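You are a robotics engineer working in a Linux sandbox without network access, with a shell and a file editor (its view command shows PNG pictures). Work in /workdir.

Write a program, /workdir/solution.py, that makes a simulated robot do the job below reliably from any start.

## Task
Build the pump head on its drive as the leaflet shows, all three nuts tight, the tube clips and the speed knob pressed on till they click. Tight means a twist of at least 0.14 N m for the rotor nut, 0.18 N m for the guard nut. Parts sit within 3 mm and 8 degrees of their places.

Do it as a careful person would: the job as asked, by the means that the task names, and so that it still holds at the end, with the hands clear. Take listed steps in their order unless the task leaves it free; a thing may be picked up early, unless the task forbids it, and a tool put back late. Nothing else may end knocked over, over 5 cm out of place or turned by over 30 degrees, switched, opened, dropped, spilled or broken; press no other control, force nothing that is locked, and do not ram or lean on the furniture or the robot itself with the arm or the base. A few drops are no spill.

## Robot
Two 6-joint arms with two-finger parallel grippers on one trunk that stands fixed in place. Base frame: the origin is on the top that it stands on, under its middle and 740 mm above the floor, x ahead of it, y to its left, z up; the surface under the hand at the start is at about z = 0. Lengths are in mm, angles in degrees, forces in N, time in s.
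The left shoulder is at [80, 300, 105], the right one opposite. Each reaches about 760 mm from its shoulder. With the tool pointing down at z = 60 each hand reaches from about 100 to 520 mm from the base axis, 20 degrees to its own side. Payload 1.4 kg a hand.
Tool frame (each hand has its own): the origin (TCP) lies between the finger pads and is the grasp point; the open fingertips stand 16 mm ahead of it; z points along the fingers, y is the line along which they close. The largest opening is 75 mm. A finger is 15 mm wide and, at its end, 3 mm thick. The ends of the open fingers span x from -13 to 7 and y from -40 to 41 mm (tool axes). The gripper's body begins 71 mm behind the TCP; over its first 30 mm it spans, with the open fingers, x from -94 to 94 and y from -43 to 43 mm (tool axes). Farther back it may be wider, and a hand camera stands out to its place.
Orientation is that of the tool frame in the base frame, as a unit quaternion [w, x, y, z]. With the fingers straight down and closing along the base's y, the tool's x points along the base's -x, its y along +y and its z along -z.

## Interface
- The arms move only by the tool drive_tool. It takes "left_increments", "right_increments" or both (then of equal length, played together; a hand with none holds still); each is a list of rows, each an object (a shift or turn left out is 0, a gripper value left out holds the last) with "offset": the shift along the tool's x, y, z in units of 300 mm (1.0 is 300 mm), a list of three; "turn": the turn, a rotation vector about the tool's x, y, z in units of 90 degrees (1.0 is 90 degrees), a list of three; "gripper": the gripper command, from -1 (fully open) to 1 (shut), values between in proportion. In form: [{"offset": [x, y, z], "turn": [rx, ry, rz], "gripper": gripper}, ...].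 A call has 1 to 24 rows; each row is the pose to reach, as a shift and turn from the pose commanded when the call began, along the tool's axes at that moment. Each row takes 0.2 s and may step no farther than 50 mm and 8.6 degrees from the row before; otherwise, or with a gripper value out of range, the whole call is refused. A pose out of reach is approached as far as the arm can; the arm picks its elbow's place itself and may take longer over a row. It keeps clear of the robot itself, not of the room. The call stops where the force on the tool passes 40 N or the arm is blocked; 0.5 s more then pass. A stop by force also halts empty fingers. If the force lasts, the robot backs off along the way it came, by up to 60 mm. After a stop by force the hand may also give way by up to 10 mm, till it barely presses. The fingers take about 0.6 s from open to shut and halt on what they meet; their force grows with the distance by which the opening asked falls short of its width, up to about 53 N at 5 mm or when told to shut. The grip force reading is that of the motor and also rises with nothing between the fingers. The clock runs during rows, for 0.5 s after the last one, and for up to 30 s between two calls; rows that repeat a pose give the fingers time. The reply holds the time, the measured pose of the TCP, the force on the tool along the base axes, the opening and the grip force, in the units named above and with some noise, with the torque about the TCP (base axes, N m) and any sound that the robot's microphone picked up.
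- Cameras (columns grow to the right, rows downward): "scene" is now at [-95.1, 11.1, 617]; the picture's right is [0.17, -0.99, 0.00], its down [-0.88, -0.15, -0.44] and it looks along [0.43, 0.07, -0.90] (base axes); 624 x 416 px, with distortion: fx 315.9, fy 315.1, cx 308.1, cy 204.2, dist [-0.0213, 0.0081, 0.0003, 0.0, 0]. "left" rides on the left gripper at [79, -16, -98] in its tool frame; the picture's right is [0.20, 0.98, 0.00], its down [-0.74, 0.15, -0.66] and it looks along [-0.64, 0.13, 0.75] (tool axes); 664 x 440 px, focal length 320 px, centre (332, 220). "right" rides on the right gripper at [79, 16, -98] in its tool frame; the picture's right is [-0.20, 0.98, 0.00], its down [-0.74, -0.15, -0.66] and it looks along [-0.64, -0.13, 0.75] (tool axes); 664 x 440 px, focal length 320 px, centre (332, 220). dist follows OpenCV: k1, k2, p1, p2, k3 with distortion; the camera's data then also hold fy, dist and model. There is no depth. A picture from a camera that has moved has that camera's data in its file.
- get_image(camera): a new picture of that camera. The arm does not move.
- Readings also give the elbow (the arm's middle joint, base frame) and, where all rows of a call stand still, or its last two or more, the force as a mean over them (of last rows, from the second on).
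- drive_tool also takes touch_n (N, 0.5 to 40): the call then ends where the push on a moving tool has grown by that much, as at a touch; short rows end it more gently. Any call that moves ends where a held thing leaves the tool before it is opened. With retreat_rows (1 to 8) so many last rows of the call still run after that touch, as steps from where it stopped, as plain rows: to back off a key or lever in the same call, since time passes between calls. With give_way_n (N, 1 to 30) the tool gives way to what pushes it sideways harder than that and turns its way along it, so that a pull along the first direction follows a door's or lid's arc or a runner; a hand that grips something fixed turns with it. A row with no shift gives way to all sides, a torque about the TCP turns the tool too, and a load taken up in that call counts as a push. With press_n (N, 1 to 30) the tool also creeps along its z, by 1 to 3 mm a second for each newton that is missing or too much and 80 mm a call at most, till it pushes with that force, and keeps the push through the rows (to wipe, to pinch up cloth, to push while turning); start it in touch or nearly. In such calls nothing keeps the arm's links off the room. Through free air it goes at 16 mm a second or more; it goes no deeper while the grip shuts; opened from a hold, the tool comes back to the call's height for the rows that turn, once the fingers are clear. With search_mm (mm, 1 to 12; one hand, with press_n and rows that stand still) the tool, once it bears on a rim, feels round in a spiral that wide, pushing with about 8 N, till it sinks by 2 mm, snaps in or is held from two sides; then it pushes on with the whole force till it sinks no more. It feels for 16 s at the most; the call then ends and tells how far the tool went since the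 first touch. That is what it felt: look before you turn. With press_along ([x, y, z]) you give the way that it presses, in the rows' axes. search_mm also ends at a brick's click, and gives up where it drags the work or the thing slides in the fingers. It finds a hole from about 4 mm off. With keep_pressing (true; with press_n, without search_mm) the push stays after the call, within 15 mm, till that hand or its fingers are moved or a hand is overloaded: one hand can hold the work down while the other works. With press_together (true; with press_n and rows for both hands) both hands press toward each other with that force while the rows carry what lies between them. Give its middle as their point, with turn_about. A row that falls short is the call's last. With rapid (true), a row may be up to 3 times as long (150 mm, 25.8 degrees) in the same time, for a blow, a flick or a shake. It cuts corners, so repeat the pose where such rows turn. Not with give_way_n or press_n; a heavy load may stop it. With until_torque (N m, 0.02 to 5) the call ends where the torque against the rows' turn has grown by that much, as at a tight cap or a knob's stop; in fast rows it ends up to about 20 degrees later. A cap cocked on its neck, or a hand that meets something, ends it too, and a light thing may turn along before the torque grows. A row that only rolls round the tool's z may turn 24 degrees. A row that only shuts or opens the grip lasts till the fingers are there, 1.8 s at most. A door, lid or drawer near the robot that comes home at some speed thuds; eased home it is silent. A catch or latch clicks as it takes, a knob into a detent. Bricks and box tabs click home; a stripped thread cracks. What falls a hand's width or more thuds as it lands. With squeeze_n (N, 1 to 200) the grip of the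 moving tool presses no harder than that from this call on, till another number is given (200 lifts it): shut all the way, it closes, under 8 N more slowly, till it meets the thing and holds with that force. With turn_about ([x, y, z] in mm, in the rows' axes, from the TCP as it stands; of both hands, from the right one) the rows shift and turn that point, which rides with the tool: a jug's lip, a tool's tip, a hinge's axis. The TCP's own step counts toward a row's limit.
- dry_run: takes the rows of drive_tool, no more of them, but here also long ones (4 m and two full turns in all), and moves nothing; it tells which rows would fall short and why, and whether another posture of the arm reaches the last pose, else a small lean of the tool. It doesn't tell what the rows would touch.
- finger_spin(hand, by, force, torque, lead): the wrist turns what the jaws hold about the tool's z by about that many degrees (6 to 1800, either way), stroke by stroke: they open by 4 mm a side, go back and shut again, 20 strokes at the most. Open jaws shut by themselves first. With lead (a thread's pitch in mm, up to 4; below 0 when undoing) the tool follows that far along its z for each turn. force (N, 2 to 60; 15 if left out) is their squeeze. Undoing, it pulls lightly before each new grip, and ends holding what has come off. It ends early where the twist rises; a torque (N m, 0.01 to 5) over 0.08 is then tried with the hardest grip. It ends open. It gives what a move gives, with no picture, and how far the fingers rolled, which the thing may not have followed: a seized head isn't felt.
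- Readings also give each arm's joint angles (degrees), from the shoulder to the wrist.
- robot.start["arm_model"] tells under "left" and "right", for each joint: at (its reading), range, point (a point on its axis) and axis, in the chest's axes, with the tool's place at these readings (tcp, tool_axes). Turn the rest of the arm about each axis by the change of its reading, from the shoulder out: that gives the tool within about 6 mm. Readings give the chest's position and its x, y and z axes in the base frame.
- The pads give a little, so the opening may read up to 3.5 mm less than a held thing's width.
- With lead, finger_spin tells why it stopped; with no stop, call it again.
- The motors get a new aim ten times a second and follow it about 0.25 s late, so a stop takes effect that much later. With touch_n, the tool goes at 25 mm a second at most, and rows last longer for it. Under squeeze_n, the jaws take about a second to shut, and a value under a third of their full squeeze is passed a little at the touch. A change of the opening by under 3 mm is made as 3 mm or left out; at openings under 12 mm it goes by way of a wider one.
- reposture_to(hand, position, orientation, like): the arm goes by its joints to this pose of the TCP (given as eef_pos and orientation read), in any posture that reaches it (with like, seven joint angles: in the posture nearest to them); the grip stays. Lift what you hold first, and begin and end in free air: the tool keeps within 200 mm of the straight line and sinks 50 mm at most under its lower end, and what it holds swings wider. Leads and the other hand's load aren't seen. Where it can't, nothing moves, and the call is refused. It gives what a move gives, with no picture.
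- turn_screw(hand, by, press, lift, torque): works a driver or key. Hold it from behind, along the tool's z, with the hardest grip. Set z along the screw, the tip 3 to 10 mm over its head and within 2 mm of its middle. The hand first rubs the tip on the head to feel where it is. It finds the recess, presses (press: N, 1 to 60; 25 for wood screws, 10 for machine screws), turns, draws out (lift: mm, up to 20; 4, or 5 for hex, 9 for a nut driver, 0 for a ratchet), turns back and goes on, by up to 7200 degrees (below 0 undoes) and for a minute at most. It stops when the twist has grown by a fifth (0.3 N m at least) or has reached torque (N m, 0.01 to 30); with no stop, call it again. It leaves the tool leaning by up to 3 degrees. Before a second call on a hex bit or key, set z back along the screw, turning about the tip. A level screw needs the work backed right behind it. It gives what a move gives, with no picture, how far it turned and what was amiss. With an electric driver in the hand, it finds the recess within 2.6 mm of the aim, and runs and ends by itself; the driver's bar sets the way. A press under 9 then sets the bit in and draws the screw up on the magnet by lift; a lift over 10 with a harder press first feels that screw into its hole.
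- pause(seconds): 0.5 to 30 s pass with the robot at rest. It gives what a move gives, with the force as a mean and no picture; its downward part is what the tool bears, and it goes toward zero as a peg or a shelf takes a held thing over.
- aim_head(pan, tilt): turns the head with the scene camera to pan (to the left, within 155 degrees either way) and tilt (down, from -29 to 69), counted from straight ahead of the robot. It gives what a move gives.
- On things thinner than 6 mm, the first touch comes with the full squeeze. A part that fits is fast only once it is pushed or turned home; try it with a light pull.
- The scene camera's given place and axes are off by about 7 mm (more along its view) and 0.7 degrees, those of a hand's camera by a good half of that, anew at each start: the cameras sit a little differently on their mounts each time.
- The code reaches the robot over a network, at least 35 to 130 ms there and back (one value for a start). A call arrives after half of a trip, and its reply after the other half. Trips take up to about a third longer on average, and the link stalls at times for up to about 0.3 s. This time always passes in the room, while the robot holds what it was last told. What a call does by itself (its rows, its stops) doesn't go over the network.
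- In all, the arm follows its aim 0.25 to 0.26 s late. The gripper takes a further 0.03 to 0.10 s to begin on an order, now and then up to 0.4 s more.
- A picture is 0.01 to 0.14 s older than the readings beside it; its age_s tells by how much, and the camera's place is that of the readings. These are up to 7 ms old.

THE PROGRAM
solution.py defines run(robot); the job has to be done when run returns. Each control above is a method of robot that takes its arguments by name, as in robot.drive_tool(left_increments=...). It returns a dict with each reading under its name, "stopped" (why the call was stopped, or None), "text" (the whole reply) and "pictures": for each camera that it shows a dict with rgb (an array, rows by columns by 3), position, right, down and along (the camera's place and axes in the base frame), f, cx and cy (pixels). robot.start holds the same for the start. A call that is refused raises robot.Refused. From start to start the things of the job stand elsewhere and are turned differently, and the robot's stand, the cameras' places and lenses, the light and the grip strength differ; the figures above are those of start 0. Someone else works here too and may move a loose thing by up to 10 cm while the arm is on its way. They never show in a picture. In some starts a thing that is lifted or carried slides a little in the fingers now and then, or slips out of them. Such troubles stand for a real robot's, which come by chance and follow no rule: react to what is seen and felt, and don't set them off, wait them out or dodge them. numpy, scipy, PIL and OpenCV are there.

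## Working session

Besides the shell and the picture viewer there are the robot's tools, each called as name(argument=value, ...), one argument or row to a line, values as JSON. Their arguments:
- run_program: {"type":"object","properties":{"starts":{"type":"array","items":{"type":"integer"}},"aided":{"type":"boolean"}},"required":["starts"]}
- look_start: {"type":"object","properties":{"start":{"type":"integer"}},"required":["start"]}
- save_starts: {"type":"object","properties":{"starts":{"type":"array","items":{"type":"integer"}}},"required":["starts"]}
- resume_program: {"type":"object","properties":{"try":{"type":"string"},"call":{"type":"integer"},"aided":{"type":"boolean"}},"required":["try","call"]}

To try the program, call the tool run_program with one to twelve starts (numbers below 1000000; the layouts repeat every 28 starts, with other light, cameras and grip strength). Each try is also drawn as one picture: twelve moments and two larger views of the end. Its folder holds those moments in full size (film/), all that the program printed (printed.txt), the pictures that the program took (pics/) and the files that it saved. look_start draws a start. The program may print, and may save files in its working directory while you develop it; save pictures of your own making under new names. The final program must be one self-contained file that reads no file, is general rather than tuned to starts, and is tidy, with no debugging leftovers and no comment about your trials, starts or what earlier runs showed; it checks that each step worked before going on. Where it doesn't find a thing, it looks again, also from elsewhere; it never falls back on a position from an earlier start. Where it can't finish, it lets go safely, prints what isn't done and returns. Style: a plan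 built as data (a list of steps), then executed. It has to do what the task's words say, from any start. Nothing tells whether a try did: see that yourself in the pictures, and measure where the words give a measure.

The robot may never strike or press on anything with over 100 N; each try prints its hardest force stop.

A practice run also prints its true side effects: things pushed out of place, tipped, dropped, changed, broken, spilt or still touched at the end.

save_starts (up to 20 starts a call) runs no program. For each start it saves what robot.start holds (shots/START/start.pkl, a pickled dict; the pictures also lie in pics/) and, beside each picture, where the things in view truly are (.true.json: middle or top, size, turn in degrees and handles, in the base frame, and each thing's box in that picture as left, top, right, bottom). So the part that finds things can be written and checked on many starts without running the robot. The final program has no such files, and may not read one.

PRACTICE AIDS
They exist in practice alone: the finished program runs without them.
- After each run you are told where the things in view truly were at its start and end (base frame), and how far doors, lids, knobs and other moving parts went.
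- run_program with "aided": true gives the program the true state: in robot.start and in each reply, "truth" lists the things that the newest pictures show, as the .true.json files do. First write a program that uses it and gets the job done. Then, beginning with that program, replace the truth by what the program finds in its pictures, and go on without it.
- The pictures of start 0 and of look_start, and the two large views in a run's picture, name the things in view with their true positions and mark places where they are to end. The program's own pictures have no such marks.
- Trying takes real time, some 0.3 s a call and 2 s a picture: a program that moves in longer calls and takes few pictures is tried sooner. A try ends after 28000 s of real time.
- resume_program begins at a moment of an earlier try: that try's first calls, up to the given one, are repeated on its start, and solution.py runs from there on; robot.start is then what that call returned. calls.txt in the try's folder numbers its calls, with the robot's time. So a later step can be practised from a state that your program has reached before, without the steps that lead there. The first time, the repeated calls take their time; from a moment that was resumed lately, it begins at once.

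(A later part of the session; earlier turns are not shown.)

```bash
cd /workdir && cat src/d_vision.py src/da_survey.py
```

```text
# ---------------------------------------------------------------- matching shapes to pictures

Outline = namedtuple("Outline", "points pixels normals weights motion share")
Match = namedtuple("Match", "pose quality information pull share")
BINS = 8
EDGE_NOISE = 0.9


def sample_image(image, pixels):
    pixels = np.asarray(pixels, np.float32)
    return cv2.remap(image, pixels, None, cv2.INTER_LINEAR, borderMode=cv2.BORDER_REPLICATE)


class Picture:
    """One picture. Poses and solids given to it are in its camera's frame."""

    def __init__(self, data):
        self.rgb = np.asarray(data["rgb"], np.float32)
        self.size = np.array(self.rgb.shape[1::-1])
        self.focal = np.array([data["f"], data.get("fy", data["f"])])
        self.middle = np.array([data["cx"], data["cy"]])
        self.distortion = np.array(data.get("dist", [0, 0]), float)[:2]
        axes = Rotation.from_matrix(np.array([data["right"], data["down"], data["along"]]).T).as_matrix()
        self.given_pose = frame(axes, data["position"])
        smooth = cv2.GaussianBlur(self.rgb, (0, 0), 0.6)
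        self.slopes = [cv2.Scharr(smooth, -1, *order, scale=1 / (32 * np.sqrt(3))) for order in ((1, 0), (0, 1))]
        self.grain = max(1.5, 2.2 * np.percentile(norm(np.concatenate(self.slopes, axis=2), axis=2), 35))
        self._maps = {}

    def project(self, points):
        flat = points[..., :2] / np.maximum(points[..., 2:], 1)
        square = np.minimum(np.sum(flat ** 2, axis=-1, keepdims=True), 3)
        return flat * (1 + square * (self.distortion[0] + square * self.distortion[1])) * self.focal + self.middle

    def rays(self, pixels):
        seen = flat = (np.asarray(pixels) - self.middle) / self.focal
        for _ in range(4):
            square = np.sum(flat ** 2, axis=-1, keepdims=True)
            flat = seen / (1 + square * (self.distortion[0] + square * self.distortion[1]))
        return np.concatenate([flat, np.ones_like(flat[..., :1])], axis=-1)

    def shows(self, points, border=3):
        pixels = self.project(points)
        return (points[..., 2] > 20) & np.all((pixels > border) & (pixels < self.size - 1 - border), axis=-1)

    def outline(self, shape, pose, blockers, limit=900):
        """The visible edge samples of a shape, and how they move in the picture as the shape is twisted."""
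        eye = inv(pose)[:3, 3]
        points, tangents, weights = shape.edges(eye)
        slant = norm(np.cross(tangents, unit(points - eye)), axis=1)
        chosen = np.flatnonzero((weights > 0) & (slant > 0.2))
        chosen = chosen[::len(chosen) // (2 * limit) + 1]
        chosen = chosen[~hidden(eye, points[chosen], shape.solids, -0.25)]
        whole = weights[chosen].sum()
        seen = apply(pose, points[chosen])
        chosen = chosen[self.shows(seen) & ~hidden(np.zeros(3), seen, blockers, 0.6)]
        points, tangents, weights = points[chosen], tangents[chosen], weights[chosen]
        pixels = self.project(apply(pose, points))
        steps = [np.eye(3)[i] + 0 * points for i in range(3)] + [np.radians(np.cross(axis, points)) for axis in np.eye(3)]
        motion = (self.project(apply(pose, points + 0.01 * np.array(steps + [tangents]))) - pixels) / 0.01
        normals = unit(motion[6])[:, ::-1] * (1, -1)
        length = np.minimum(norm(motion[6], axis=1) * shape.spacing / 2, 1)
        return Outline(points, pixels, normals, weights * length, motion[:6], weights.sum() / max(whole, 1e-9))

    def nearest_edges(self, pixels, normals, reach):
        """For each sample the distance along its normal to the likeliest edge, and how clear that edge is."""
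        steps = np.arange(-reach - 0.5, reach + 0.6, 0.5)
        tangents = normals[:, ::-1] * (1, -1)
        line = pixels[:, None] + normals[:, None] * steps[:, None]
        dx, dy = (sum(sample_image(slope, line + tangents[:, None] * k) for k in (-1, 0, 1)) / 3 for slope in self.slopes)
        across = norm(dx * normals[:, None, :1] + dy * normals[:, None, 1:], axis=2)
        along = norm(dx * tangents[:, None, :1] + dy * tangents[:, None, 1:], axis=2)[:, 1:-1]
        before, peak, after = across[:, :-2], across[:, 1:-1], across[:, 2:]
        crest = (peak >= before) & (peak > after)
        offsets = steps[1:-1] + crest * 0.25 * (before - after) / np.minimum(before - 2 * peak + after, -1e-6)
        clear = crest * peak ** 2 / (peak ** 2 + 5 * along ** 2 + self.grain ** 2)
        best = np.argmax(clear * peak ** 0.4 * np.exp(-1.2 * (offsets / reach) ** 2), axis=1)
        rows = np.arange(len(best))
        return offsets[rows, best], clear[rows, best]

    def edge_maps(self, blur):
        """How clearly edges of each direction run near each pixel; about zero on plain and on busy ground."""
        if blur not in self._maps:
            if blur:
                self._maps[blur] = np.array([cv2.GaussianBlur(layer, (0, 0), blur) for layer in self.edge_maps(0)])
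            else:
                dx, dy = self.slopes
                xx, xy, yy = (np.sum(a * b, axis=2) for a, b in ((dx, dx), (dx, dy), (dy, dy)))
                total = xx + yy + np.float32((1.5 * self.grain) ** 2)
                turns = np.arange(BINS, dtype=np.float32) * np.float32(np.pi / BINS)
                layers = np.array([((xx * c * c + 2 * xy * c * s + yy * s * s) / total) ** 3
                                   for c, s in zip(np.cos(turns), np.sin(turns))])
                self._maps[0] = layers - layers.mean(axis=0)
        return self._maps[blur]

    def support(self, outline, twists, blur):
        """How well the outline lies on edges after each of the twists."""
        some = slice(None, None, len(outline.weights) // 110 + 1)
        motion = outline.motion[:, some].astype(np.float32)
        pixels = outline.pixels[some].astype(np.float32) + np.tensordot(twists.astype(np.float32), motion, 1)
        pixels = np.clip(pixels + 0.5, 0, (self.size - 1).astype(np.float32)).astype(np.int32)
        bins = np.round(heading(outline.normals[some]) * BINS / 180).astype(np.int32) % BINS
        index = (bins * self.size[1] + pixels[..., 1]) * self.size[0] + pixels[..., 0]
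        return self.edge_maps(blur).ravel()[index] @ outline.weights[some] / outline.weights[some].sum()

    def search(self, outline, cov, keep=3):
        """The best few twists, well apart from each other, out of those that the covariance allows."""
        rng = np.random.default_rng(0)
        root = np.linalg.cholesky(cov + 1e-9 * np.eye(6))
        across = np.einsum("knc,nc->nk", outline.motion, outline.normals) @ root
        spreads, axes = np.linalg.eigh(across.T @ across / len(across))
        spreads, root = np.sqrt(np.maximum(spreads, 1e-9)), root @ axes
        blurs = [1.0, 2.0, 4.0]
        while len(blurs) > 1 and np.prod(np.maximum(3.5 * spreads / blurs[-2], 1)) < 4000:
            blurs.pop()
        count = int(np.clip(np.prod(np.maximum(3.5 * spreads / blurs[-1], 1)), 60, 12000))
        draws = rng.normal(size=(count, 6)) * np.where(spreads > blurs[-1] / 2, 1.2, 0)
        for blur in blurs[::-1] + [1.0]:
            scores = self.support(outline, draws @ root.T, blur) * np.exp(-0.015 * np.sum(draws ** 2, axis=1))
            best = []
            while len(best) < (keep if blur == 1 else 4 * keep) and scores.max() > -1:
                best.append((scores.max(), draws[scores.argmax()]))
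                scores[norm((draws - best[-1][1]) * spreads, axis=1) < 2 * blur] = -2
            jitter = rng.normal(size=(60, 1, 6)) * np.minimum(0.5 * blur / spreads, 0.5)
            jitter[0] = 0
            draws = (np.array([draw for _, draw in best]) + jitter).reshape(-1, 6)
        return [(score, root @ draw) for score, draw in best]

    def refine(self, shape, expected, cov, blockers, twist=np.zeros(6), reaches=(4, 3, 2, 2)):
        """Draws the shape's edges onto the picture's. The pull is the information times the twist still to go."""
        stiffness = inv(cov + 1e-8 * np.eye(6))
        for reach in reaches:
            pose = expected @ from_twist(twist)
            outline = self.outline(shape, pose, blockers)
            if len(outline.weights) < 15:
                return Match(pose, 0.0, np.zeros((6, 6)), np.zeros(6), outline.share)
            offsets, clear = self.nearest_edges(outline.pixels, outline.normals, reach)
            slope = np.einsum("knc,nc->nk", outline.motion, outline.normals)
            step = np.zeros(6)
            for _ in range(4):
                misses = offsets - slope @ step
                trust = outline.weights * clear ** 2 / (1 + (misses / (0.3 * reach)) ** 2) ** 2 / EDGE_NOISE ** 2
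                information, pull = slope.T @ (slope * trust[:, None]), slope.T @ (trust * offsets)
                step = np.linalg.solve(information + stiffness, pull - stiffness @ twist)
            twist = twist + step
        quality = np.sum(outline.weights * clear * np.exp(-0.5 * (misses / 0.8) ** 2)) / outline.weights.sum()
        return Match(expected @ from_twist(twist), quality, information, pull - information @ step, outline.share)

    def hole_agreement(self, shape, pose):
        """1 if the end of a shape that faces the camera shows a hole just as it should, -1 if not, 0 if no end shows."""
        for z, facing, has_hole in shape.ends:
            if facing * pose[:3, 2] @ unit(-apply(pose, (0, 0, z))) > 0.3:
                middle, ring = (sample_image(self.rgb, self.project(apply(pose, circle_points(0, 0, z, radius, np.arange(0, 360, 30))))[None])
                                for radius in (1.2, 6))
                return 1 if (middle.mean() < 0.8 * np.median(ring.mean(axis=-1))) == has_hole else -1
        return 0

    def merit(self, shape, match):
        return match.quality + 0.08 * self.hole_agreement(shape, match.pose)

    def match(self, shape, guesses, blockers, keep=3):
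        """Matches for the best of the guesses, each a pose with its covariance, the best first."""
        leads = []
        for pose, cov in guesses:
            outline = self.outline(shape, pose, blockers, 150)
            if len(outline.weights) >= 15:
                leads += [(score, pose, cov, twist) for score, twist in self.search(outline, cov, 2)]
        leads.sort(key=lambda lead: -lead[0])
        matches = [(self.refine(shape, pose, cov, blockers, twist), pose, cov) for _, pose, cov, twist in leads[:keep]]
        return sorted(matches, key=lambda found: -self.merit(shape, found[0]))


# ---------------------------------------------------------------- searching the bench in a picture

# Colours as logarithms, less the bench top's: brightness, red over blue, green over both; then the brightness's spread.
COLOURS = {"bench": (0, 0, 0, 0.17), "cream": (0.3, 0.14, 0.03, 0.15), "paper": (0.3, 0.1, 0.01, 0.3),
           "slate": (0.05, -0.11, 0, 0.15), "steel": (-0.15, -0.04, 0, 0.3), "metal": (-0.17, 0.01, 0, 0.7),
           "black": (-0.85, -0.08, 0, 0.27), "white": (0.52, 0.05, 0, 0.19), "teal": (-0.75, -0.62, 0.24, 0.35),
           "orange": (-0.05, 0.5, 0.02, 0.25), "brass": (-0.15, 0.86, 0.28, 0.4), "blue": (-0.35, -1.1, -0.05, 0.45),
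           "red": (-0.75, 1.25, -0.6, 0.5)}
VIVID = ("brass", "blue", "red")
TINTS = np.array([[1 / 3, 1, -0.5], [1 / 3, 0, 1], [1 / 3, -1, -0.5]], np.float32)
CELL = 3.0
GRID = np.stack(np.meshgrid(np.arange(0, 660, CELL), np.arange(-600, 600, CELL), [0], indexing="ij"), axis=-1)[:, :, 0]


def likeness(tints, colour):
    *mean, spread = COLOURS[colour]
    hue = 0.045 + 0.32 * np.hypot(*mean[1:]) + 0.04 * abs(mean[0]) + 0.15 * max(spread - 0.3, 0)
    misses = np.clip(tints, *np.float32([(-1, -9, -9), (0.6, 9, 9)])) - np.float32(mean)
    return np.exp(-0.5 * np.sum(np.square(misses / np.float32([spread, hue, 0.7 * hue])), axis=-1))


def disc_mean(layer, outer, inner=-1.0):
    steps = np.arange(-int(outer / CELL), int(outer / CELL) + 1) * CELL
    radii = np.hypot(steps[:, None], steps)
    kernel = np.float32((radii <= outer) & (radii > inner))
    return cv2.filter2D(np.float32(layer), -1, kernel / kernel.sum())


def peaks(scores, apart, count):
    """The cells of the best scores that lie well apart."""
    scores, cells = scores.copy(), []
    for _ in range(count):
        cells.append(np.unravel_index(scores.argmax(), scores.shape))
        scores[norm(GRID - GRID[cells[-1]], axis=-1) < apart] = -1
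    return cells


class TopView:
    """A picture laid over a grid of the bench, less what is covered by things that are known."""

    def __init__(self, picture, eye, robot_hulls, balls, hulls):
        self.picture, self.eye = picture, eye
        self.free = np.ones(picture.rgb.shape[:2], np.uint8)
        self._pixels = {}
        for centre, radius in zip(apply(inv(eye), balls[:, :3]), balls[:, 3]):
            if centre[2] > radius + 20:
                cv2.circle(self.free, picture.project(centre).astype(int).tolist(),
                           int(picture.focal[0] * radius * norm(centre) / centre[2] ** 2), 0, -1)
        self.uncovered = self.free
        self.cover(robot_hulls)
        self.uncovered = self.free
        self.cover(hulls)
        self.tints = np.log(picture.rgb + 3) @ TINTS
        near = self.in_sight(0) & (norm(GRID - (260, 0, 0), axis=-1) < 380)
        self.tints -= np.median(self.layer(0)[near], axis=0) if near.any() else 0

    def cover(self, hulls, floor=0.0):
        """Leaves out what these solids hide of all that is higher than the floor, in place of the ones given before."""
        self.free = self.uncovered.copy()
        for corners in hulls:
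            corners = apply(inv(self.eye), np.maximum(corners, (-np.inf, -np.inf, floor)) if corners[:, 2].max() > floor else corners)
            ahead, behind = corners[corners[:, 2] > 10], corners[corners[:, 2] <= 10]
            cuts = [a + (b - a) * (a[2] - 10) / (a[2] - b[2]) for a in ahead for b in behind]
            if len(ahead):
                pixels = np.clip(self.picture.project(np.array([*ahead, *cuts])), -2e4, 2e4)
                outline = cv2.convexHull(pixels.round().astype(np.int32))
                cv2.polylines(cv2.fillConvexPoly(self.free, outline, 0), [outline], True, 0, 4)

    def pixels(self, height):
        if height not in self._pixels:
            points = apply(inv(self.eye), GRID + height * UP)
            self._pixels[height] = np.float32(self.picture.project(points)), self.picture.shows(points)
        return self._pixels[height]

    def in_sight(self, height):
        pixels, shown = self.pixels(height)
        return shown & (sample_image(self.free, pixels) > 0)

    def layer(self, height):
        return sample_image(self.tints, self.pixels(height)[0])

    def colour_share(self, kind, pose):
        """How much of a thing's upper faces has its colour."""
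        points = apply(inv(self.eye) @ pose, top_points(kind.shape, 30))
        return likeness(sample_image(self.tints, self.picture.project(points)[None]), kind.colour).mean()

    def shows_colour(self, kind, pose):
        """Whether a small thing's colour fills its outline, at a pose in the camera's frame."""
        corners = kind.shape.corners
        shares = np.random.default_rng(0).dirichlet(np.full(len(corners), 3 / len(corners)), 150)
        pixels = self.picture.project(apply(pose, shares @ corners))[None]
        tints = sample_image(self.tints, pixels)[sample_image(self.uncovered, pixels) > 0]
        hues = np.array([COLOURS[colour][1:3] for colour in (*VIVID, "bench")])
        votes = np.bincount(norm(tints[:, None, 1:] - hues, axis=2).argmin(axis=1), minlength=4) * (1, 1, 1, 0.4)
        if votes.argmax() < len(VIVID):
            return kind.colour == VIVID[votes.argmax()]
        dark, light = np.percentile(tints[:, 0], (30, 85))
        return {"black": dark < -0.2, "white": light > -0.2}.get(kind.colour, False)

    def spots(self, colour, count, height, ground, region):
        """Scores and centres of the spots at a height that have a small thing's colour and size, on a ground's colour."""
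        seen, tints, usual = region & self.in_sight(height), self.layer(height), np.float32(COLOURS[ground][:3])
        plain = np.float32(seen * likeness((tints - usual) / 1.6, "bench"))
        tints = tints - (cv2.GaussianBlur((tints - usual) * plain[..., None], (0, 0), 8)
                         / (cv2.GaussianBlur(plain, (0, 0), 8)[..., None] + 1e-3))
        alike, bare, around = seen * likeness(tints, colour), seen * likeness(tints, ground), disc_mean(seen, 27, 19) + 0.05
        scores = (disc_mean(alike, 9) * np.clip(1 - 1.5 * disc_mean(alike * (1 - bare), 27, 19) / around, 0, 1)
                  * np.minimum(2 * disc_mean(bare, 27, 19) / around, 1))
        return [(scores[cell], GRID[cell] + height * UP) for cell in peaks(scores, 20, count)]

    def blots(self, kind, count):
        """The centres of busy patches that have a thing's colour and size."""
        slope = np.sum(np.square(np.concatenate(self.picture.slopes, axis=2)), axis=2)
        busy = sample_image(slope / (slope + np.float32(2 * self.picture.grain) ** 2), self.pixels(12)[0]) ** 2
        busy *= self.in_sight(12) * np.sqrt(likeness(self.layer(12), kind.colour))
        return [GRID[cell] for cell in peaks(cv2.GaussianBlur(disc_mean(busy, 30), (0, 0), 3), 30, count)]

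    def edges(self, height, tangent):
        """How clearly edges with a tangent run through each cell."""
        pixels = self.pixels(height)[0]
        step = self.picture.project(apply(inv(self.eye), GRID[2::4, 2::4] + height * UP + unit(np.array(tangent)))) - pixels[2::4, 2::4]
        bins = np.round(heading(step) * BINS / 180 + BINS / 2).astype(int).repeat(4, axis=0).repeat(4, axis=1) % BINS
        sight = self.in_sight(height)
        columns, rows = np.moveaxis(np.where(sight[..., None], pixels + 0.5, 0).astype(int), -1, 0)
        return self.picture.edge_maps(1.5)[bins, rows, columns] * sight

    def sweep(self, kind, foot, count):
        """The poses at which a large thing's upper edges and colour are found."""
        shape, high = kind.shape, np.array([0, 0, 1e4])
        points, tangents, weights = shape.edges(high)
        chosen = np.flatnonzero((weights > 0.45) & (np.abs(tangents[:, 2]) < 0.9) & ~hidden(high, points, shape.solids, -0.25))
        chosen = chosen[::len(chosen) // 45 + 1]
        points, tangents, faces = points[chosen], tangents[chosen], top_points(shape, 20)
        heights = [(np.round((some[:, 2] + foot) / step) * step).tolist() for some, step in ((points, 4), (faces, 20))]
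        edges = lru_cache(maxsize=120)(self.edges)
        alike = {height: self.in_sight(height) * likeness(self.layer(height), kind.colour) for height in set(heights[1])}
        best, yaws = np.zeros(GRID.shape[:2], np.float32), np.zeros(GRID.shape[:2])
        for yaw in np.arange(0, kind.rests[0].period, 500 / shape.radius):
            turned = np.round(2 * apply(rot_z(yaw), tangents)) + 0.0
            on_edges = gather([edges(height, tuple(tangent)) for height, tangent in zip(heights[0], turned)], apply(rot_z(yaw), points))
            scores = on_edges * (0.3 + gather([alike[height] for height in heights[1]], apply(rot_z(yaw), faces)))
            yaws[scores > best] = yaw
            best = np.maximum(best, scores)
        return [shift(*GRID[cell][:2], foot) @ rot_z(yaws[cell]) for cell in peaks(best, 20, count)]


def gather(layers, offsets):
    """For each cell the mean of the layers, each read at its offset from that cell."""
    total = np.zeros(GRID.shape[:2], np.float32)
    for layer, (i, j) in zip(layers, np.round(offsets[:, :2] / CELL).astype(int)):
        total[max(-i, 0):-i if i > 0 else None, max(-j, 0):-j if j > 0 else None] += layer[
            max(i, 0):i if i < 0 else None, max(j, 0):j if j < 0 else None]
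    return total / len(layers)


def top_points(shape, count):
    """Points spread over the faces of a shape that show from above."""
    low, high = shape.corners.min(axis=0), shape.corners.max(axis=0)
    points = np.random.default_rng(0).uniform(low, high, (12 * count, 3)) * (1, 1, 0) + (high[2] + 1) * UP
    normals, depths = shape.solids[..., 2:3], -(shape.solids[..., :3] @ points.T + shape.solids[..., 3:] + 0.0)
    with np.errstate(divide="ignore", invalid="ignore"):
        drops = -depths / np.where(np.abs(normals) < 1e-6, 1e-9, normals)
    enter = np.where(normals > -1e-6, drops, -np.inf).max(axis=1)
    leave = np.where(normals <= -1e-6, drops, np.inf).min(axis=1)
    drop = np.where(enter < leave, enter, np.inf).min(axis=0)
    return (points - drop[:, None].clip(0, 1e4) * UP)[drop < 1e3][:count]
```

```bash
cd /workdir && cat src/e_filter.py src/f_arm.py
```

```text
# ---------------------------------------------------------------- estimating where everything truly is

STATES = 220


class Estimate(namedtuple("Estimate", "pose slope")):
    """A pose, and the twist in its own frame for a change of each of the filter's states."""

    @classmethod
    def exact(cls, pose):
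        return cls(pose, np.zeros((6, STATES)))

    def __matmul__(self, other):
        return Estimate(self.pose @ other.pose, adjoint(inv(other.pose)) @ self.slope + other.slope)

    def inverse(self):
        return Estimate(inv(self.pose), -adjoint(self.pose) @ self.slope)


def spread_in(pose, point, sigmas):
    """The covariance of twists in a pose's frame, for sigmas along its parent's axes and about one of its points."""
    carry = adjoint(inv(pose) @ shift(*apply(pose, point)))
    return carry @ np.diag(np.square(sigmas)) @ carry.T


def match_floor(pose, centre, radius):
    """The covariance of the errors that all edge samples of a match share. Size tells little of a small thing's distance."""
    centre = apply(pose, centre)
    view = Rotation.align_vectors(unit(centre), UP)[0].as_matrix()
    carry = adjoint(inv(pose) @ frame(view, centre))
    return carry @ np.diag(np.square([max(norm(centre) / 1300, 0.15)] * 2 + [norm(centre) / radius / 3]
                                     + [max(7 / radius, 0.1)] * 3)) @ carry.T


class Filter:
    """An iterated Kalman filter over the errors of the arms and cameras and the poses of the things."""

    def __init__(self):
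        self.mean, self.cov, self.used = np.zeros(STATES), np.zeros((STATES, STATES)), 0

    def add(self, sigmas, mean=0.0):
        block = slice(self.used, self.used + 6)
        self.used += 6
        self.renew(block, np.diag(np.square(sigmas)), mean)
        return block

    def renew(self, block, cov, mean=0.0):
        self.cov[block, :] = self.cov[:, block] = 0
        self.cov[block, block], self.mean[block] = cov, mean

    def fade(self, block, share, sigmas):
        """Keeps a share of what is known of a passing error."""
        self.mean[block] *= share
        self.cov[block, :] *= share
        self.cov[:, block] *= share
        self.cov[block, block] += np.diag(np.square(sigmas)) * (1 - share ** 2)

    def rebase(self, block, estimate):
        """Makes a block stand for the error of an estimate."""
        change = np.eye(STATES)
        change[block] = estimate.slope
        self.cov, self.mean[block] = change @ self.cov @ change.T, 0

    def twist(self, block):
        slope = np.zeros((6, STATES))
        slope[:, block] = np.eye(6)
        return Estimate(from_twist(self.mean[block]), slope)

    def spread(self, estimate):
        return estimate.slope @ self.cov @ estimate.slope.T

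    def update(self, relation, pose, information, pull=np.zeros(6)):
        """Takes in that relation() was measured to be this pose."""
        before = self.mean.copy()
        for _ in range(3):
            estimate = relation()
            shared = self.cov @ estimate.slope.T
            gain = shared @ inv(np.eye(6) + information @ estimate.slope @ shared)
            miss = to_twist(inv(estimate.pose) @ pose) + estimate.slope @ (self.mean - before)
            self.mean = before + gain @ (information @ miss + pull)
        self.cov -= gain @ information @ shared.T
        self.cov = (self.cov + self.cov.T) / 2

    def take_match(self, relation, match, floor):
        """Takes in a match, which is no surer than the floor."""
        damping = inv(np.eye(6) + match.information @ floor)
        self.update(relation, match.pose, damping @ match.information, damping @ match.pull)


class Thing:
    """A thing on the bench, in a hand or on another thing, which is then its parent."""

    def __init__(self, filter_, name, kind):
        self.filter, self.name, self.kind, self.shape = filter_, name, kind, kind.shape
        self.block = filter_.add(np.zeros(6))
        self.parent, self.anchor = None, None
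        self.seen_close, self.seen_from, self.shunned = False, None, []
        self.lost_at = self.chances = None

    def within_parent(self):
        return Estimate.exact(self.anchor) @ self.filter.twist(self.block)

    def locate(self):
        return self.parent.locate() @ self.within_parent() if self.parent else self.within_parent()

    @property
    def small(self):
        return self.shape.radius < 25

    @property
    def known(self):
        return self.anchor is not None and getattr(self.parent, "known", True)

    @property
    def pose(self):
        return self.locate().pose

    @property
    def centre(self):
        return apply(self.pose, self.shape.centre)

    @property
    def outposts(self):
        """Some points spread over its outside."""
        corners = self.shape.corners
        return apply(self.pose, corners[np.linspace(0, len(corners) - 1, min(len(corners), 32)).astype(int)]) + UP

    def put(self, pose, sigmas, parent=None):
        """Starts afresh from a pose in the parent's frame."""
        self.parent, self.anchor = parent, pose
        self.filter.renew(self.block, spread_in(pose, self.shape.centre, sigmas))

    def forget(self):
        if self.seen_close and self.known:
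            self.lost_at, self.chances = self.centre, None
        self.parent, self.anchor, self.seen_close, self.shunned = None, None, False, []

    def hand_to(self, parent):
        estimate = parent.locate().inverse() @ self.locate() if parent else self.locate()
        self.filter.rebase(self.block, estimate)
        self.parent, self.anchor = parent, estimate.pose

    def relabel(self, turn):
        """Takes a like turn of the thing for its pose."""
        estimate = self.within_parent() @ Estimate.exact(turn)
        self.filter.rebase(self.block, estimate)
        self.anchor = estimate.pose

    def loosen(self, sigmas, point=None):
        """Allows that it has moved by so much along its parent's axes, and turned so much about a point of its own."""
        point = self.shape.centre if point is None else point
        self.filter.cov[self.block, self.block] += spread_in(self.within_parent().pose, point, sigmas)

    def pin(self, pose, sigmas, point=None):
        """Takes in that it lies at a pose in its parent's frame, within the sigmas."""
        point = self.shape.centre if point is None else point
        self.filter.update(self.within_parent, pose, inv(spread_in(pose, point, sigmas)))


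# ---------------------------------------------------------------- the arms

class Setback(Exception):
    """An action has not worked out and is to be tried afresh."""


class DriveMoved(Setback):
    """The drive is not where it was."""


OPEN = 75.0
ROW_STEP, ROW_TURN, ROWS = 46.0, 8.0, 24
PLAY = np.array([0.09, 0.07, 0.09, 0.12, 0.12, 0.15])
COMPLIANCE = np.array([0.72, 0.72, 0.72, 5.2, 5.2, 5.2])
PRELOAD = np.array([0.7, 1.0, 1.3, 1.2, 1.0, 1.0])


class Link:
    """The calls to the robot, and its newest readings."""

    def __init__(self, robot):
        self.robot, self.readings, self.sounds = robot, robot.start, []

    def call(self, name, **arguments):
        try:
            reply = getattr(self.robot, name)(**arguments)
        except self.robot.Refused as refusal:
            raise Setback(f"{name} was refused: {refusal}") from refusal
        if "left_eef_pos" in reply:
            self.readings = reply
        if reply.get("heard"):
            self.sounds.append(str(reply["heard"]))
        return reply

    def picture(self, camera):
        return Picture(self.call("get_image", camera=camera)["pictures"][camera])


def paced(poses, speed):
    """Shares of a path for rows that start and end gently."""
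    distances, angles = gap(poses[:-1], poses[1:])
    effort = np.r_[0, np.cumsum(np.maximum(distances / ROW_STEP, angles / ROW_TURN) + 1e-6)]
    steps = np.r_[0.5, np.ones(max(int(np.ceil(effort[-1] / speed - 0.9)), 0)), 0.4]
    return np.interp(np.cumsum(steps) / steps.sum() * effort[-1], effort, np.arange(len(poses)))


def along(path, places):
    return np.stack([np.interp(places, np.arange(len(path)), column) for column in np.transpose(path)], axis=-1)


class Arm:
    """One arm. Joint angles are those that it reads; poses are true ones, as far as the filter knows them."""

    def __init__(self, link, filter_, hand):
        self.link, self.filter, self.hand = link, filter_, hand
        self.offset = filter_.add([1.0, 1.0, 1.0, 2.5, 2.5, 2.5])
        self.flex = filter_.add([0, 0.03, 0.06, 0.1, 0.35, 0], [0, 0.04, 0.1, 0.17, 0.6, 0])
        self.base = filter_.add([7, 5, 4, 0.5, 0.5, 0.1])
        self.play = filter_.add(PLAY)
        self.mount = filter_.add([3, 3, 3, 0.4, 0.4, 0.4])
        self.given_mount = inv(self.read_pose()) @ Picture(link.readings["pictures"][hand]).given_pose
        self.command, self.lag = self.read_pose(), np.zeros(6)
        self.joints = joint_angles(hand, self.command)
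        self.held = self.grasp = self.taken_at = None
        self.barred = []

    def reading(self, name):
        return self.link.readings[f"{self.hand}_{name}"]

    def read_pose(self):
        w, x, y, z = self.reading("orientation")
        return frame(Rotation.from_quat([x, y, z, w]).as_matrix(), self.reading("eef_pos"))

    @property
    def opening(self):
        return float(self.reading("opening"))

    @property
    def aim(self):
        """The joint angles at which the present command would come to rest in free air."""
        return joint_angles(self.hand, self.command) + self.lag

    def _error(self, joints):
        mean = self.filter.mean
        return mean[self.offset] + mean[self.play] + mean[self.flex] * gravity_torques(joints)

    def _footing(self):
        base = shift(*arm_base(self.hand))
        return Estimate.exact(base) @ self.filter.twist(self.base) @ Estimate.exact(inv(base))

    def frames(self, joints):
        return self._footing().pose @ np.array(link_frames(self.hand, joints + self._error(joints)))

    def solve(self, poses):
        true = joint_angles(self.hand, inv(self._footing().pose) @ poses)
        return true - self._error(true - self._error(true))

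    def locate(self):
        frames = link_frames(self.hand, self.joints + self._error(self.joints))
        turns = np.array([adjoint(inv(frames[6]) @ frames[i])[:, 3 + JOINT_AXES[i]] for i in range(6)]).T
        slope = np.zeros((6, STATES))
        slope[:, self.offset] = slope[:, self.play] = turns
        slope[:, self.flex] = turns * gravity_torques(self.joints)
        return self._footing() @ Estimate(frames[6], slope)

    @property
    def pose(self):
        return self.frames(self.joints)[6]

    def lens(self):
        """The camera in the tool's frame."""
        return Estimate.exact(self.given_mount) @ self.filter.twist(self.mount)

    def camera(self):
        return self.locate() @ self.lens()

    def picture(self):
        picture = self.link.picture(self.hand)
        self.joints = joint_angles(self.hand, picture.given_pose @ inv(self.given_mount))
        return picture

    def balls(self, joints, opening, load=None):
        """Balls that fill the hand with its load, the wrist, and the forearm with the upper arm."""
        frames = self.frames(joints)
        hand = hand_balls(self.hand, opening)
        groups = [(6, hand if load is None else np.concatenate([hand, load]))] + list(LINK_BALLS.items())
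        return [np.concatenate([apply(frames[link], balls[:, :3]),
                                np.broadcast_to(balls[:, 3:], frames.shape[1:-2] + (len(balls), 1))], axis=-1)
                for link, balls in groups]

    def _increments(self, poses):
        return [{"offset": (twist[:3] / 300).tolist(), "turn": (twist[3:] / 90).tolist()}
                for twist in to_twist(inv(self.command) @ poses)]

    def admits(self, rows):
        """Asks the robot whether it would let the arm through these rows, and bars the first that it wouldn't."""
        rows = np.asarray(rows)[np.unique(np.linspace(0, len(rows) - 1, ROWS).round().astype(int))]
        increments = self._increments(tool_pose(self.hand, rows - self.lag))
        objection = re.search(r"\(row (\d+): the arm would meet", self.link.call("dry_run", **{f"{self.hand}_increments": increments})["text"])
        if objection:
            self.barred.append(rows[int(objection.group(1)) - 1])
        return not objection

    def play_rows(self, rows, opening=None, **options):
        """Runs rows of joint angles; tells whether all of them ran. A row that falls short is a setback."""
        if joint_room(np.asarray(rows)).min() < -12:
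            raise Setback("a move is out of the arm's reach")
        poses = tool_pose(self.hand, np.asarray(rows) - self.lag)
        for first in range(0, len(poses), ROWS):
            some = poses[first:first + ROWS]
            increments = self._increments(some)
            if opening is not None:
                increments[0]["gripper"] = float(np.clip(1 - 2 * opening / OPEN, -1, 1))
            reply = self.link.call("drive_tool", **{f"{self.hand}_increments": increments}, **options)
            before, self.command = self.joints, some[-1]
            self.joints = joint_angles(self.hand, self.read_pose())
            self.filter.fade(self.play, 0.95 * np.exp(-np.abs(self.joints - before).max() / 15), PLAY)
            short = any("out of reach" in key for key in reply)
            if short or reply["stopped"]:
                self.command, self.lag = self.read_pose(), np.zeros(6)
            if short:
                self.barred.append(self.joints)
                raise Setback("the arm fell short of a pose")
            if reply["stopped"]:
                return False
        return True

    def rows_through(self, waypoints, speed=1.0):
        """Rows from the present aim through joint angles, slowing down at each of them."""
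        rows, start = [], self.aim
        for end in waypoints:
            path = np.linspace(start, end, 40)
            rows.extend(along(path, paced(tool_pose(self.hand, path), speed)))
            start = end
        return rows

    def move(self, waypoints, opening=None, speed=1.0):
        if not self.play_rows(self.rows_through(waypoints, speed), opening):
            raise Setback("the arm met something on its way")

    def line_rows(self, goal, step):
        """Rows on the straight way from the present aim to a pose."""
        start = self.frames(self.aim)[6]
        distance, angle = gap(start, goal)
        count = int(max(distance / step, angle / (ROW_TURN * min(step / 15, 1)))) + 1
        rows = self.solve(np.array([blend(start, goal, (i + 1) / count) for i in range(count)]))
        if joint_room(rows).min() < 0:
            raise Setback("a straight move is out of the arm's reach")
        return rows

    def slide(self, goal, step=12.0, opening=None):
        if not self.play_rows(self.line_rows(goal, step), opening):
            raise Setback("the hand met something")

    def rise(self, height):
        """Goes straight up by a height, or by as much of it as is in reach."""
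        poses = raised(self.pose, np.arange(3, height + 1, 3))
        in_reach = np.cumprod(joint_room(self.solve(poses)) > 1.5).sum()
        if in_reach:
            self.slide(poses[in_reach - 1], 12)

    def pushing(self, poses, force):
        """The joint angles to aim at for the soft arm to stay at poses while it pushes down with a force."""
        joints = self.solve(poses)
        frames = link_frames(self.hand, joints)
        torques = [np.sum(np.cross(frames[6][..., :3, 3] - link[..., :3, 3], -1e-3 * force * UP) * link[..., :3, axis], axis=-1)
                   for link, axis in zip(frames, JOINT_AXES)]
        return joints + COMPLIANCE * np.stack(torques, axis=-1)

    def grip(self, opening, squeeze=200):
        self.play_rows([self.aim], opening, squeeze_n=squeeze)

    def settle(self, goal, point=(0, 0, 8), tolerance=0.5, tries=4):
        """Comes down onto a pose with the friction of every joint taken up the same way, and learns what is left."""
        joints, above = self.solve(np.array([goal, raised(goal, 7)]))
        rise = np.nan_to_num(above - joints)
        preload = np.where(rise < -0.15, -1, 1) * np.maximum(np.abs(rise), PRELOAD)
        if joint_room(joints) < 0:
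            raise Setback("a pose is out of the arm's reach")
        for _ in range(tries):
            rows = self.rows_through([joints + preload], 0.5) + [joints + preload * share for share in (0.7, 0.45, 0.2, 0)]
            if not self.play_rows(rows):
                raise Setback("the hand met something")
            miss = apply(self.pose, point) - apply(goal, point)
            good = norm(miss * (1, 1, 0.4)) < tolerance and gap(self.pose, goal)[1] < 1.5 * tolerance
            self.lag = self.lag + (self.joints - joints) * (1.0 if good else 0.85)
            if good:
                break
        return miss
```

```bash
cd /workdir && cat src/g_space.py src/j_carry.py
```

```text
# ---------------------------------------------------------------- keeping clear

FAR = 40.0
TRAVEL_MARGIN = 12.0


def robot_shape():
    shape = Shape().column(0, 0, 57, 0, 14).column(0, 0, 48, 0, 35).column(0, 0, 36, 0, 150)
    for hand in SIDE:
        shape.column(*arm_base(hand)[:2], 58, 0, 140).block(*arm_base(hand)[:2], 76, 204, 0, 3)
    return shape


ROBOT = robot_shape()
HEAD = Shape().column(0, 0, 50, 150, 560).block(-50, 0, 170, 170, 530, 700)


def ball_gaps(first, second):
    """The least gap between two sets of balls, for each of the first's leading indices."""
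    distances = norm(first[..., :, None, :3] - second[..., None, :, :3], axis=-1)
    return (distances - first[..., :, None, 3] - second[..., None, :, 3]).min(axis=(-1, -2))


def body_balls(thing):
    """Small balls on a held thing's corners, in the tool's frame."""
    corners = thing.shape.corners
    corners = corners[np.unique((corners / 5).round(), axis=0, return_index=True)[1]]
    return np.c_[apply(thing.within_parent().pose, corners), np.full(len(corners), 1.5)]


class Space:
    """The bench with the solids on it and the other arm, as one arm has to keep clear of them."""

    def __init__(self, arm, bodies, other_balls):
        self.arm, self.other_balls = arm, other_balls
        self.bodies = []
        for shape, pose in bodies + [(ROBOT, np.eye(4)), (HEAD, np.eye(4))]:
            hulls = [apply(pose, hull) for hull in shape.hulls]
            low, high = np.array([hull.min(axis=0) for hull in hulls]), np.array([hull.max(axis=0) for hull in hulls])
            self.bodies.append((moved_solids(shape.solids, pose).astype(np.float32), low, high))

    def clearance(self, balls, far=FAR):
        """The least gap between any of the balls and the bench or a solid, for each leading index."""
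        flat = balls.reshape(-1, 4).astype(np.float32)
        gaps = np.minimum(flat[:, 2] - flat[:, 3], far)
        tops, bottoms = (flat[:, :3] + flat[:, 3:] + far).T.copy(), (flat[:, :3] - flat[:, 3:] - far).T.copy()
        for solids, low, high in self.bodies:
            near = np.flatnonzero(np.all((tops > low.min(axis=0)[:, None]) & (bottoms < high.max(axis=0)[:, None]), axis=0))
            for planes, solid_low, solid_high in zip(solids, low, high) if len(near) else ():
                some = near[np.all((tops[:, near] > solid_low[:, None]) & (bottoms[:, near] < solid_high[:, None]), axis=0)]
                beyond = np.maximum(flat[some, :3] @ planes[:, :3].T + planes[:, 3], -5).max(axis=1, initial=-5)
                boxed = norm(np.maximum(np.maximum(solid_low - flat[some, :3], flat[some, :3] - solid_high), 0), axis=1)
                gaps[some] = np.minimum(gaps[some], np.where(beyond > 0, np.maximum(beyond, boxed), beyond) - flat[some, 3])
        return gaps.reshape(balls.shape[:-1]).min(axis=-1)

    def room(self, joints, opening, load=None, far=FAR):
        """The clearance of the arm at each set of joint angles; below zero where it can't be."""
        room = np.full(joints.shape[:-1], -50.0)
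        fit = joint_room(joints) > 1.5
        for barred in self.arm.barred:
            fit &= np.abs(joints - barred).max(axis=-1) > 6
        if fit.any():
            hand, upper, forearm, wrist = self.arm.balls(joints[fit], opening, load)
            coarse = np.concatenate([hand[:, :2 * len(FINGER_BALLS):3], hand[:, hand[0, :, 3] > 12], wrist], axis=1)
            limits = [self.clearance(np.concatenate([hand, wrist, forearm, upper[:, 3:]], axis=1), far),
                      ball_gaps(coarse, upper) - 18, ball_gaps(np.concatenate([coarse, forearm], axis=1), self.other_balls) - 25]
            room[fit] = np.min(limits, axis=0)
        return room

    def route(self, goal, opening, load=None):
        """Joint angles to pass through from the present aim to the goal."""
        start, rng = self.arm.aim, np.random.default_rng(1)
        ends = np.array([start, goal])
        end_poses = self.arm.frames(ends)[6]
        end_room = self.room(ends, opening, load)
        if end_room[1] < -3:
            raise Setback("there is no room for the arm where it is to go")

        def free(path):
            away = norm(self.arm.frames(path)[6][:, None, :3, 3] - end_poses[:, :3, 3], axis=-1)
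            wanted = np.minimum((end_room - 1.5 + 0.25 * away).min(axis=1), TRAVEL_MARGIN)
            return self.room(path, opening, load, TRAVEL_MARGIN + 1) >= wanted

        lifted = [self.arm.solve(raised(end_poses, height)) for height in (30, 70, 120)]
        drawn_in = [ends + (0, -back, bend, -10, 0, 0) for back, bend in ((12, 0), (25, 10), (40, 25), (25, -15))]
        nodes = np.concatenate(lifted + drawn_in)
        for count in (0, 40, 200):
            middles = start + (goal - start) * rng.random((count, 1)) + (0, -15, 0, -15, 0, 0)
            nodes = np.concatenate([nodes, middles + rng.normal(size=(count, 6)) * (20, 15, 20, 20, 15, 30)])
            nodes = nodes[joint_room(nodes) > 2]
            nodes = nodes[free(nodes)] if len(nodes) else nodes
            way = self._shortest(np.concatenate([ends, nodes]), free)
            if way is not None:
                return way
        raise Setback("no free way was found for the arm")

    @staticmethod
    def _shortest(nodes, free):
        """The shortest free way from the first node to the second, checking only the edges that it would use."""
        sweeps = norm((nodes[:, None] - nodes) * (7, 7, 6, 4, 3, 2.5), axis=-1)
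        costs, checked = sweeps + 60, set()
        while len(checked) < 120:
            lengths, before = dijkstra(costs, indices=0, return_predecessors=True)
            if not np.isfinite(lengths[1]):
                return None
            way = [1]
            while way[0]:
                way.insert(0, before[way[0]])
            for edge in zip(way, way[1:]):
                if edge not in checked:
                    checked.add(edge)
                    if not free(np.linspace(*nodes[list(edge)], int(sweeps[edge] / 12) + 2)).all():
                        costs[edge] = np.inf
                        break
            else:
                return nodes[way[1:]]
        return None


# ---------------------------------------------------------------- choosing grasps

Site = namedtuple("Site", "pose heights tipping cost")
Hold = namedtuple("Hold", "cost turn gap lean")
Leg = namedtuple("Leg", "arm grasp take put site")
LIFT = (0, 5, 20, 45)
LEG_COST = 25.0
LOWEST = np.array([(87, 0, -108, 19), (-84, 0, -46, 11), (4, 0, 12, 1.5), (-4, 0, 12, 1.5)])


def posture_costs(arm, poses, heights):
    """Costs of tool poses that are left straight upward, from the joints' room and the bench top alone."""
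    room = joint_room(arm.solve(raised(poses[None], np.array([0, heights[-1]]).reshape((2,) + (1,) * (poses.ndim - 2))))).min(axis=0)
    above = (apply(poses, LOWEST[:, :3])[..., 2] - LOWEST[:, 3]).min(axis=-1)
    tilt = np.degrees(np.arctan2(-poses[..., 2, 0], -poses[..., 2, 2]))
    costs = (np.maximum(16 - room, 0) ** 2 / 25 + np.maximum(8 - room, 0) ** 2 + ((tilt - 10) / 16) ** 2
             + (np.degrees(poses[..., 2, 1]) / 8) ** 2)
    return np.where((room > 2) & (above > 0.8) & (poses[..., 2, 2] < -0.3), costs, np.inf)


def crowding_costs(space, poses, heights, opening):
    room = space.room(space.arm.solve(raised(poses[None], np.array(heights, float)[:, None])), opening, far=10)
    costs = 12 * np.exp((0.8 - room[1:].min(axis=0)) / 2) + 3 * np.exp((0.8 - room[0]) / 1.5)
    return np.where(room.min(axis=0) > 0.6, costs, np.inf)


def best_hold(space, site, turns, grasp_pose, width, gaps=(7, 3)):
    """The best of a thing's like turns for a grasp at a site, and how far the fingers can open there."""
    poses = site.pose @ turns @ grasp_pose
    costs = posture_costs(space.arm, poses, site.heights)
    some = np.argsort(costs)[:np.isfinite(costs).sum()]
    best = Hold(np.inf, None, 0, 0)
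    for extra, gap_ in enumerate(gaps):
        some = some[costs[some] + 4 * extra < best.cost]
        if len(some):
            total = costs[some] + 4 * extra + crowding_costs(space, poses[some], site.heights, min(width + 2 * gap_, OPEN))
            if total.min() < best.cost:
                best = Hold(total.min(), turns[some[total.argmin()]], gap_, 0)
    return best


class CarryPlanner:
    """Finds the grasps that bring a thing from one site to another, by way of resting sites if need be."""

    def __init__(self, bench, thing, sites):
        self.kind, self.sites = thing.kind, sites
        self.spaces = [bench.space(arm, [thing], alone=True) for arm in bench.arms]
        grasps_ = self.kind.grasps
        self.own_costs = np.array([grasp.cost for grasp in grasps_], float)
        poses = np.array([grasp.pose for grasp in grasps_])
        self.costs = np.array([[posture_costs(arm, site.pose @ self.kind.turns[:, None] @ poses, site.heights).min(axis=0)
                                for arm in bench.arms] for site in sites])
        self.extra = np.zeros(self.costs.shape)
        for arm, shunned in thing.shunned:
            distances, angles = gap(shunned, sites[0].pose @ self.kind.turns[:, None] @ poses)
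            self.extra[0, bench.arms.index(arm)] += 12 * np.exp(-(distances / 6 + angles / 15).min(axis=0))
        self.costs += self.extra
        self.holds = {}
        index = {(tuple(apply(grasp.pose, (0, 10, 0)).round(2) - grasp.pose[:3, 3].round(2)), tuple(grasp.point),
                  round(norm(grasp.pose[:3, 3] - grasp.point)), grasp.tilt): i for i, grasp in enumerate(grasps_)}
        self.leaned = {lean: np.array([index.get(key[:3] + (wrap(key[3] + lean),), i) for key, i in index.items()])
                       for lean in (0, -10, 10, -20, 20, -30, 30)}

    def _put_costs(self):
        """For each site, arm and grasp the cost of letting go there, and the lean with which the thing is let go."""
        leans = np.array(list(self.leaned))
        tipping = np.array([site.tipping for site in self.sites])[:, None, None]
        costs = np.array([np.where(abs(lean) <= tipping, self.costs[:, :, others] + abs(lean) / 5, np.inf)
                          for lean, others in self.leaned.items()])
        return costs.min(axis=0) + self.own_costs, leans[costs.argmin(axis=0)]

    def _check(self, key):
        site, arm, index = key
        grasp = self.kind.grasps[index]
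        gaps = (3,) if site == len(self.sites) - 1 else (7, 3)
        self.holds[key] = best_hold(self.spaces[arm], self.sites[site], self.kind.turns, grasp.pose, grasp.width, gaps)
        self.costs[key] = self.holds[key].cost + self.extra[key]

    def first_leg(self):
        """The first leg of the cheapest way and that way's cost; clearances are checked only where it leads."""
        while True:
            put, leans = self._put_costs()
            count = len(self.sites)
            legs = (self.costs.reshape(count, 1, -1) + put.reshape(1, count, -1))
            weights = legs.min(axis=2) + LEG_COST + np.array([site.cost for site in self.sites])
            lengths, before = dijkstra(weights, indices=0, return_predecessors=True)
            if not np.isfinite(lengths[-1]):
                return None, np.inf
            way = [count - 1]
            while way[0]:
                way.insert(0, before[way[0]])
            keys = []
            for source, target in zip(way, way[1:]):
                arm, index = np.unravel_index(legs[source, target].argmin(), put.shape[1:])
                lean = leans[target, arm, index]
                keys.append(((source, arm, index), (target, arm, self.leaned[lean][index]), lean))
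            unchecked = [key for take, put_, _ in keys for key in (take, put_) if key not in self.holds]
            if not unchecked:
                take, put_, lean = keys[0]
                return Leg(self.spaces[take[1]].arm, take[2], self.holds[take], self.holds[put_]._replace(lean=lean),
                           self.sites[put_[0]]), lengths[-1]
            for key in unchecked:
                self._check(key)


def resting_sites(bench, thing):
    """Free places on the bench where a thing may be put down to be grasped afresh, in each way that it can rest."""
    floor = np.ones(GRID.shape[:2], np.uint8)
    for hull in hulls_of(bench.bodies([thing]) + [(ROBOT, np.eye(4))]):
        if hull[:, 2].min() < 100:
            cv2.fillConvexPoly(floor, cv2.convexHull(np.int32((hull - GRID[0, 0])[:, 1::-1] / CELL)), 0)
    room = np.where(GRID[..., 0] > 110, CELL * cv2.distanceTransform(floor, cv2.DIST_L2, 5) - thing.shape.radius, 0)
    left, right = (norm(GRID - arm_base(hand) * (1, 1, 0), axis=-1) for hand in SIDE)
    sites = []
    for reaches in (left, right, np.maximum(left, right) - 90, np.maximum(left, right) - 90):
        costs = np.where(room > 12, np.abs(reaches - 270) / 15 + np.maximum(70 - room, 0) / 6, np.inf)
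        if np.isfinite(costs.min()):
            spot = GRID[np.unravel_index(costs.argmin(), costs.shape)]
            room = np.where(norm(GRID - spot, axis=-1) < 60, 0, room)
            sites += [Site(shift(*spot) @ rot_z(yaw) @ resting(thing.shape, rest.turn), LIFT, rest.tipping, rest.cost)
                      for rest in thing.kind.rests if rest.cost is not None for yaw in np.arange(0, max(rest.period, 1), 30)]
    return sites
```

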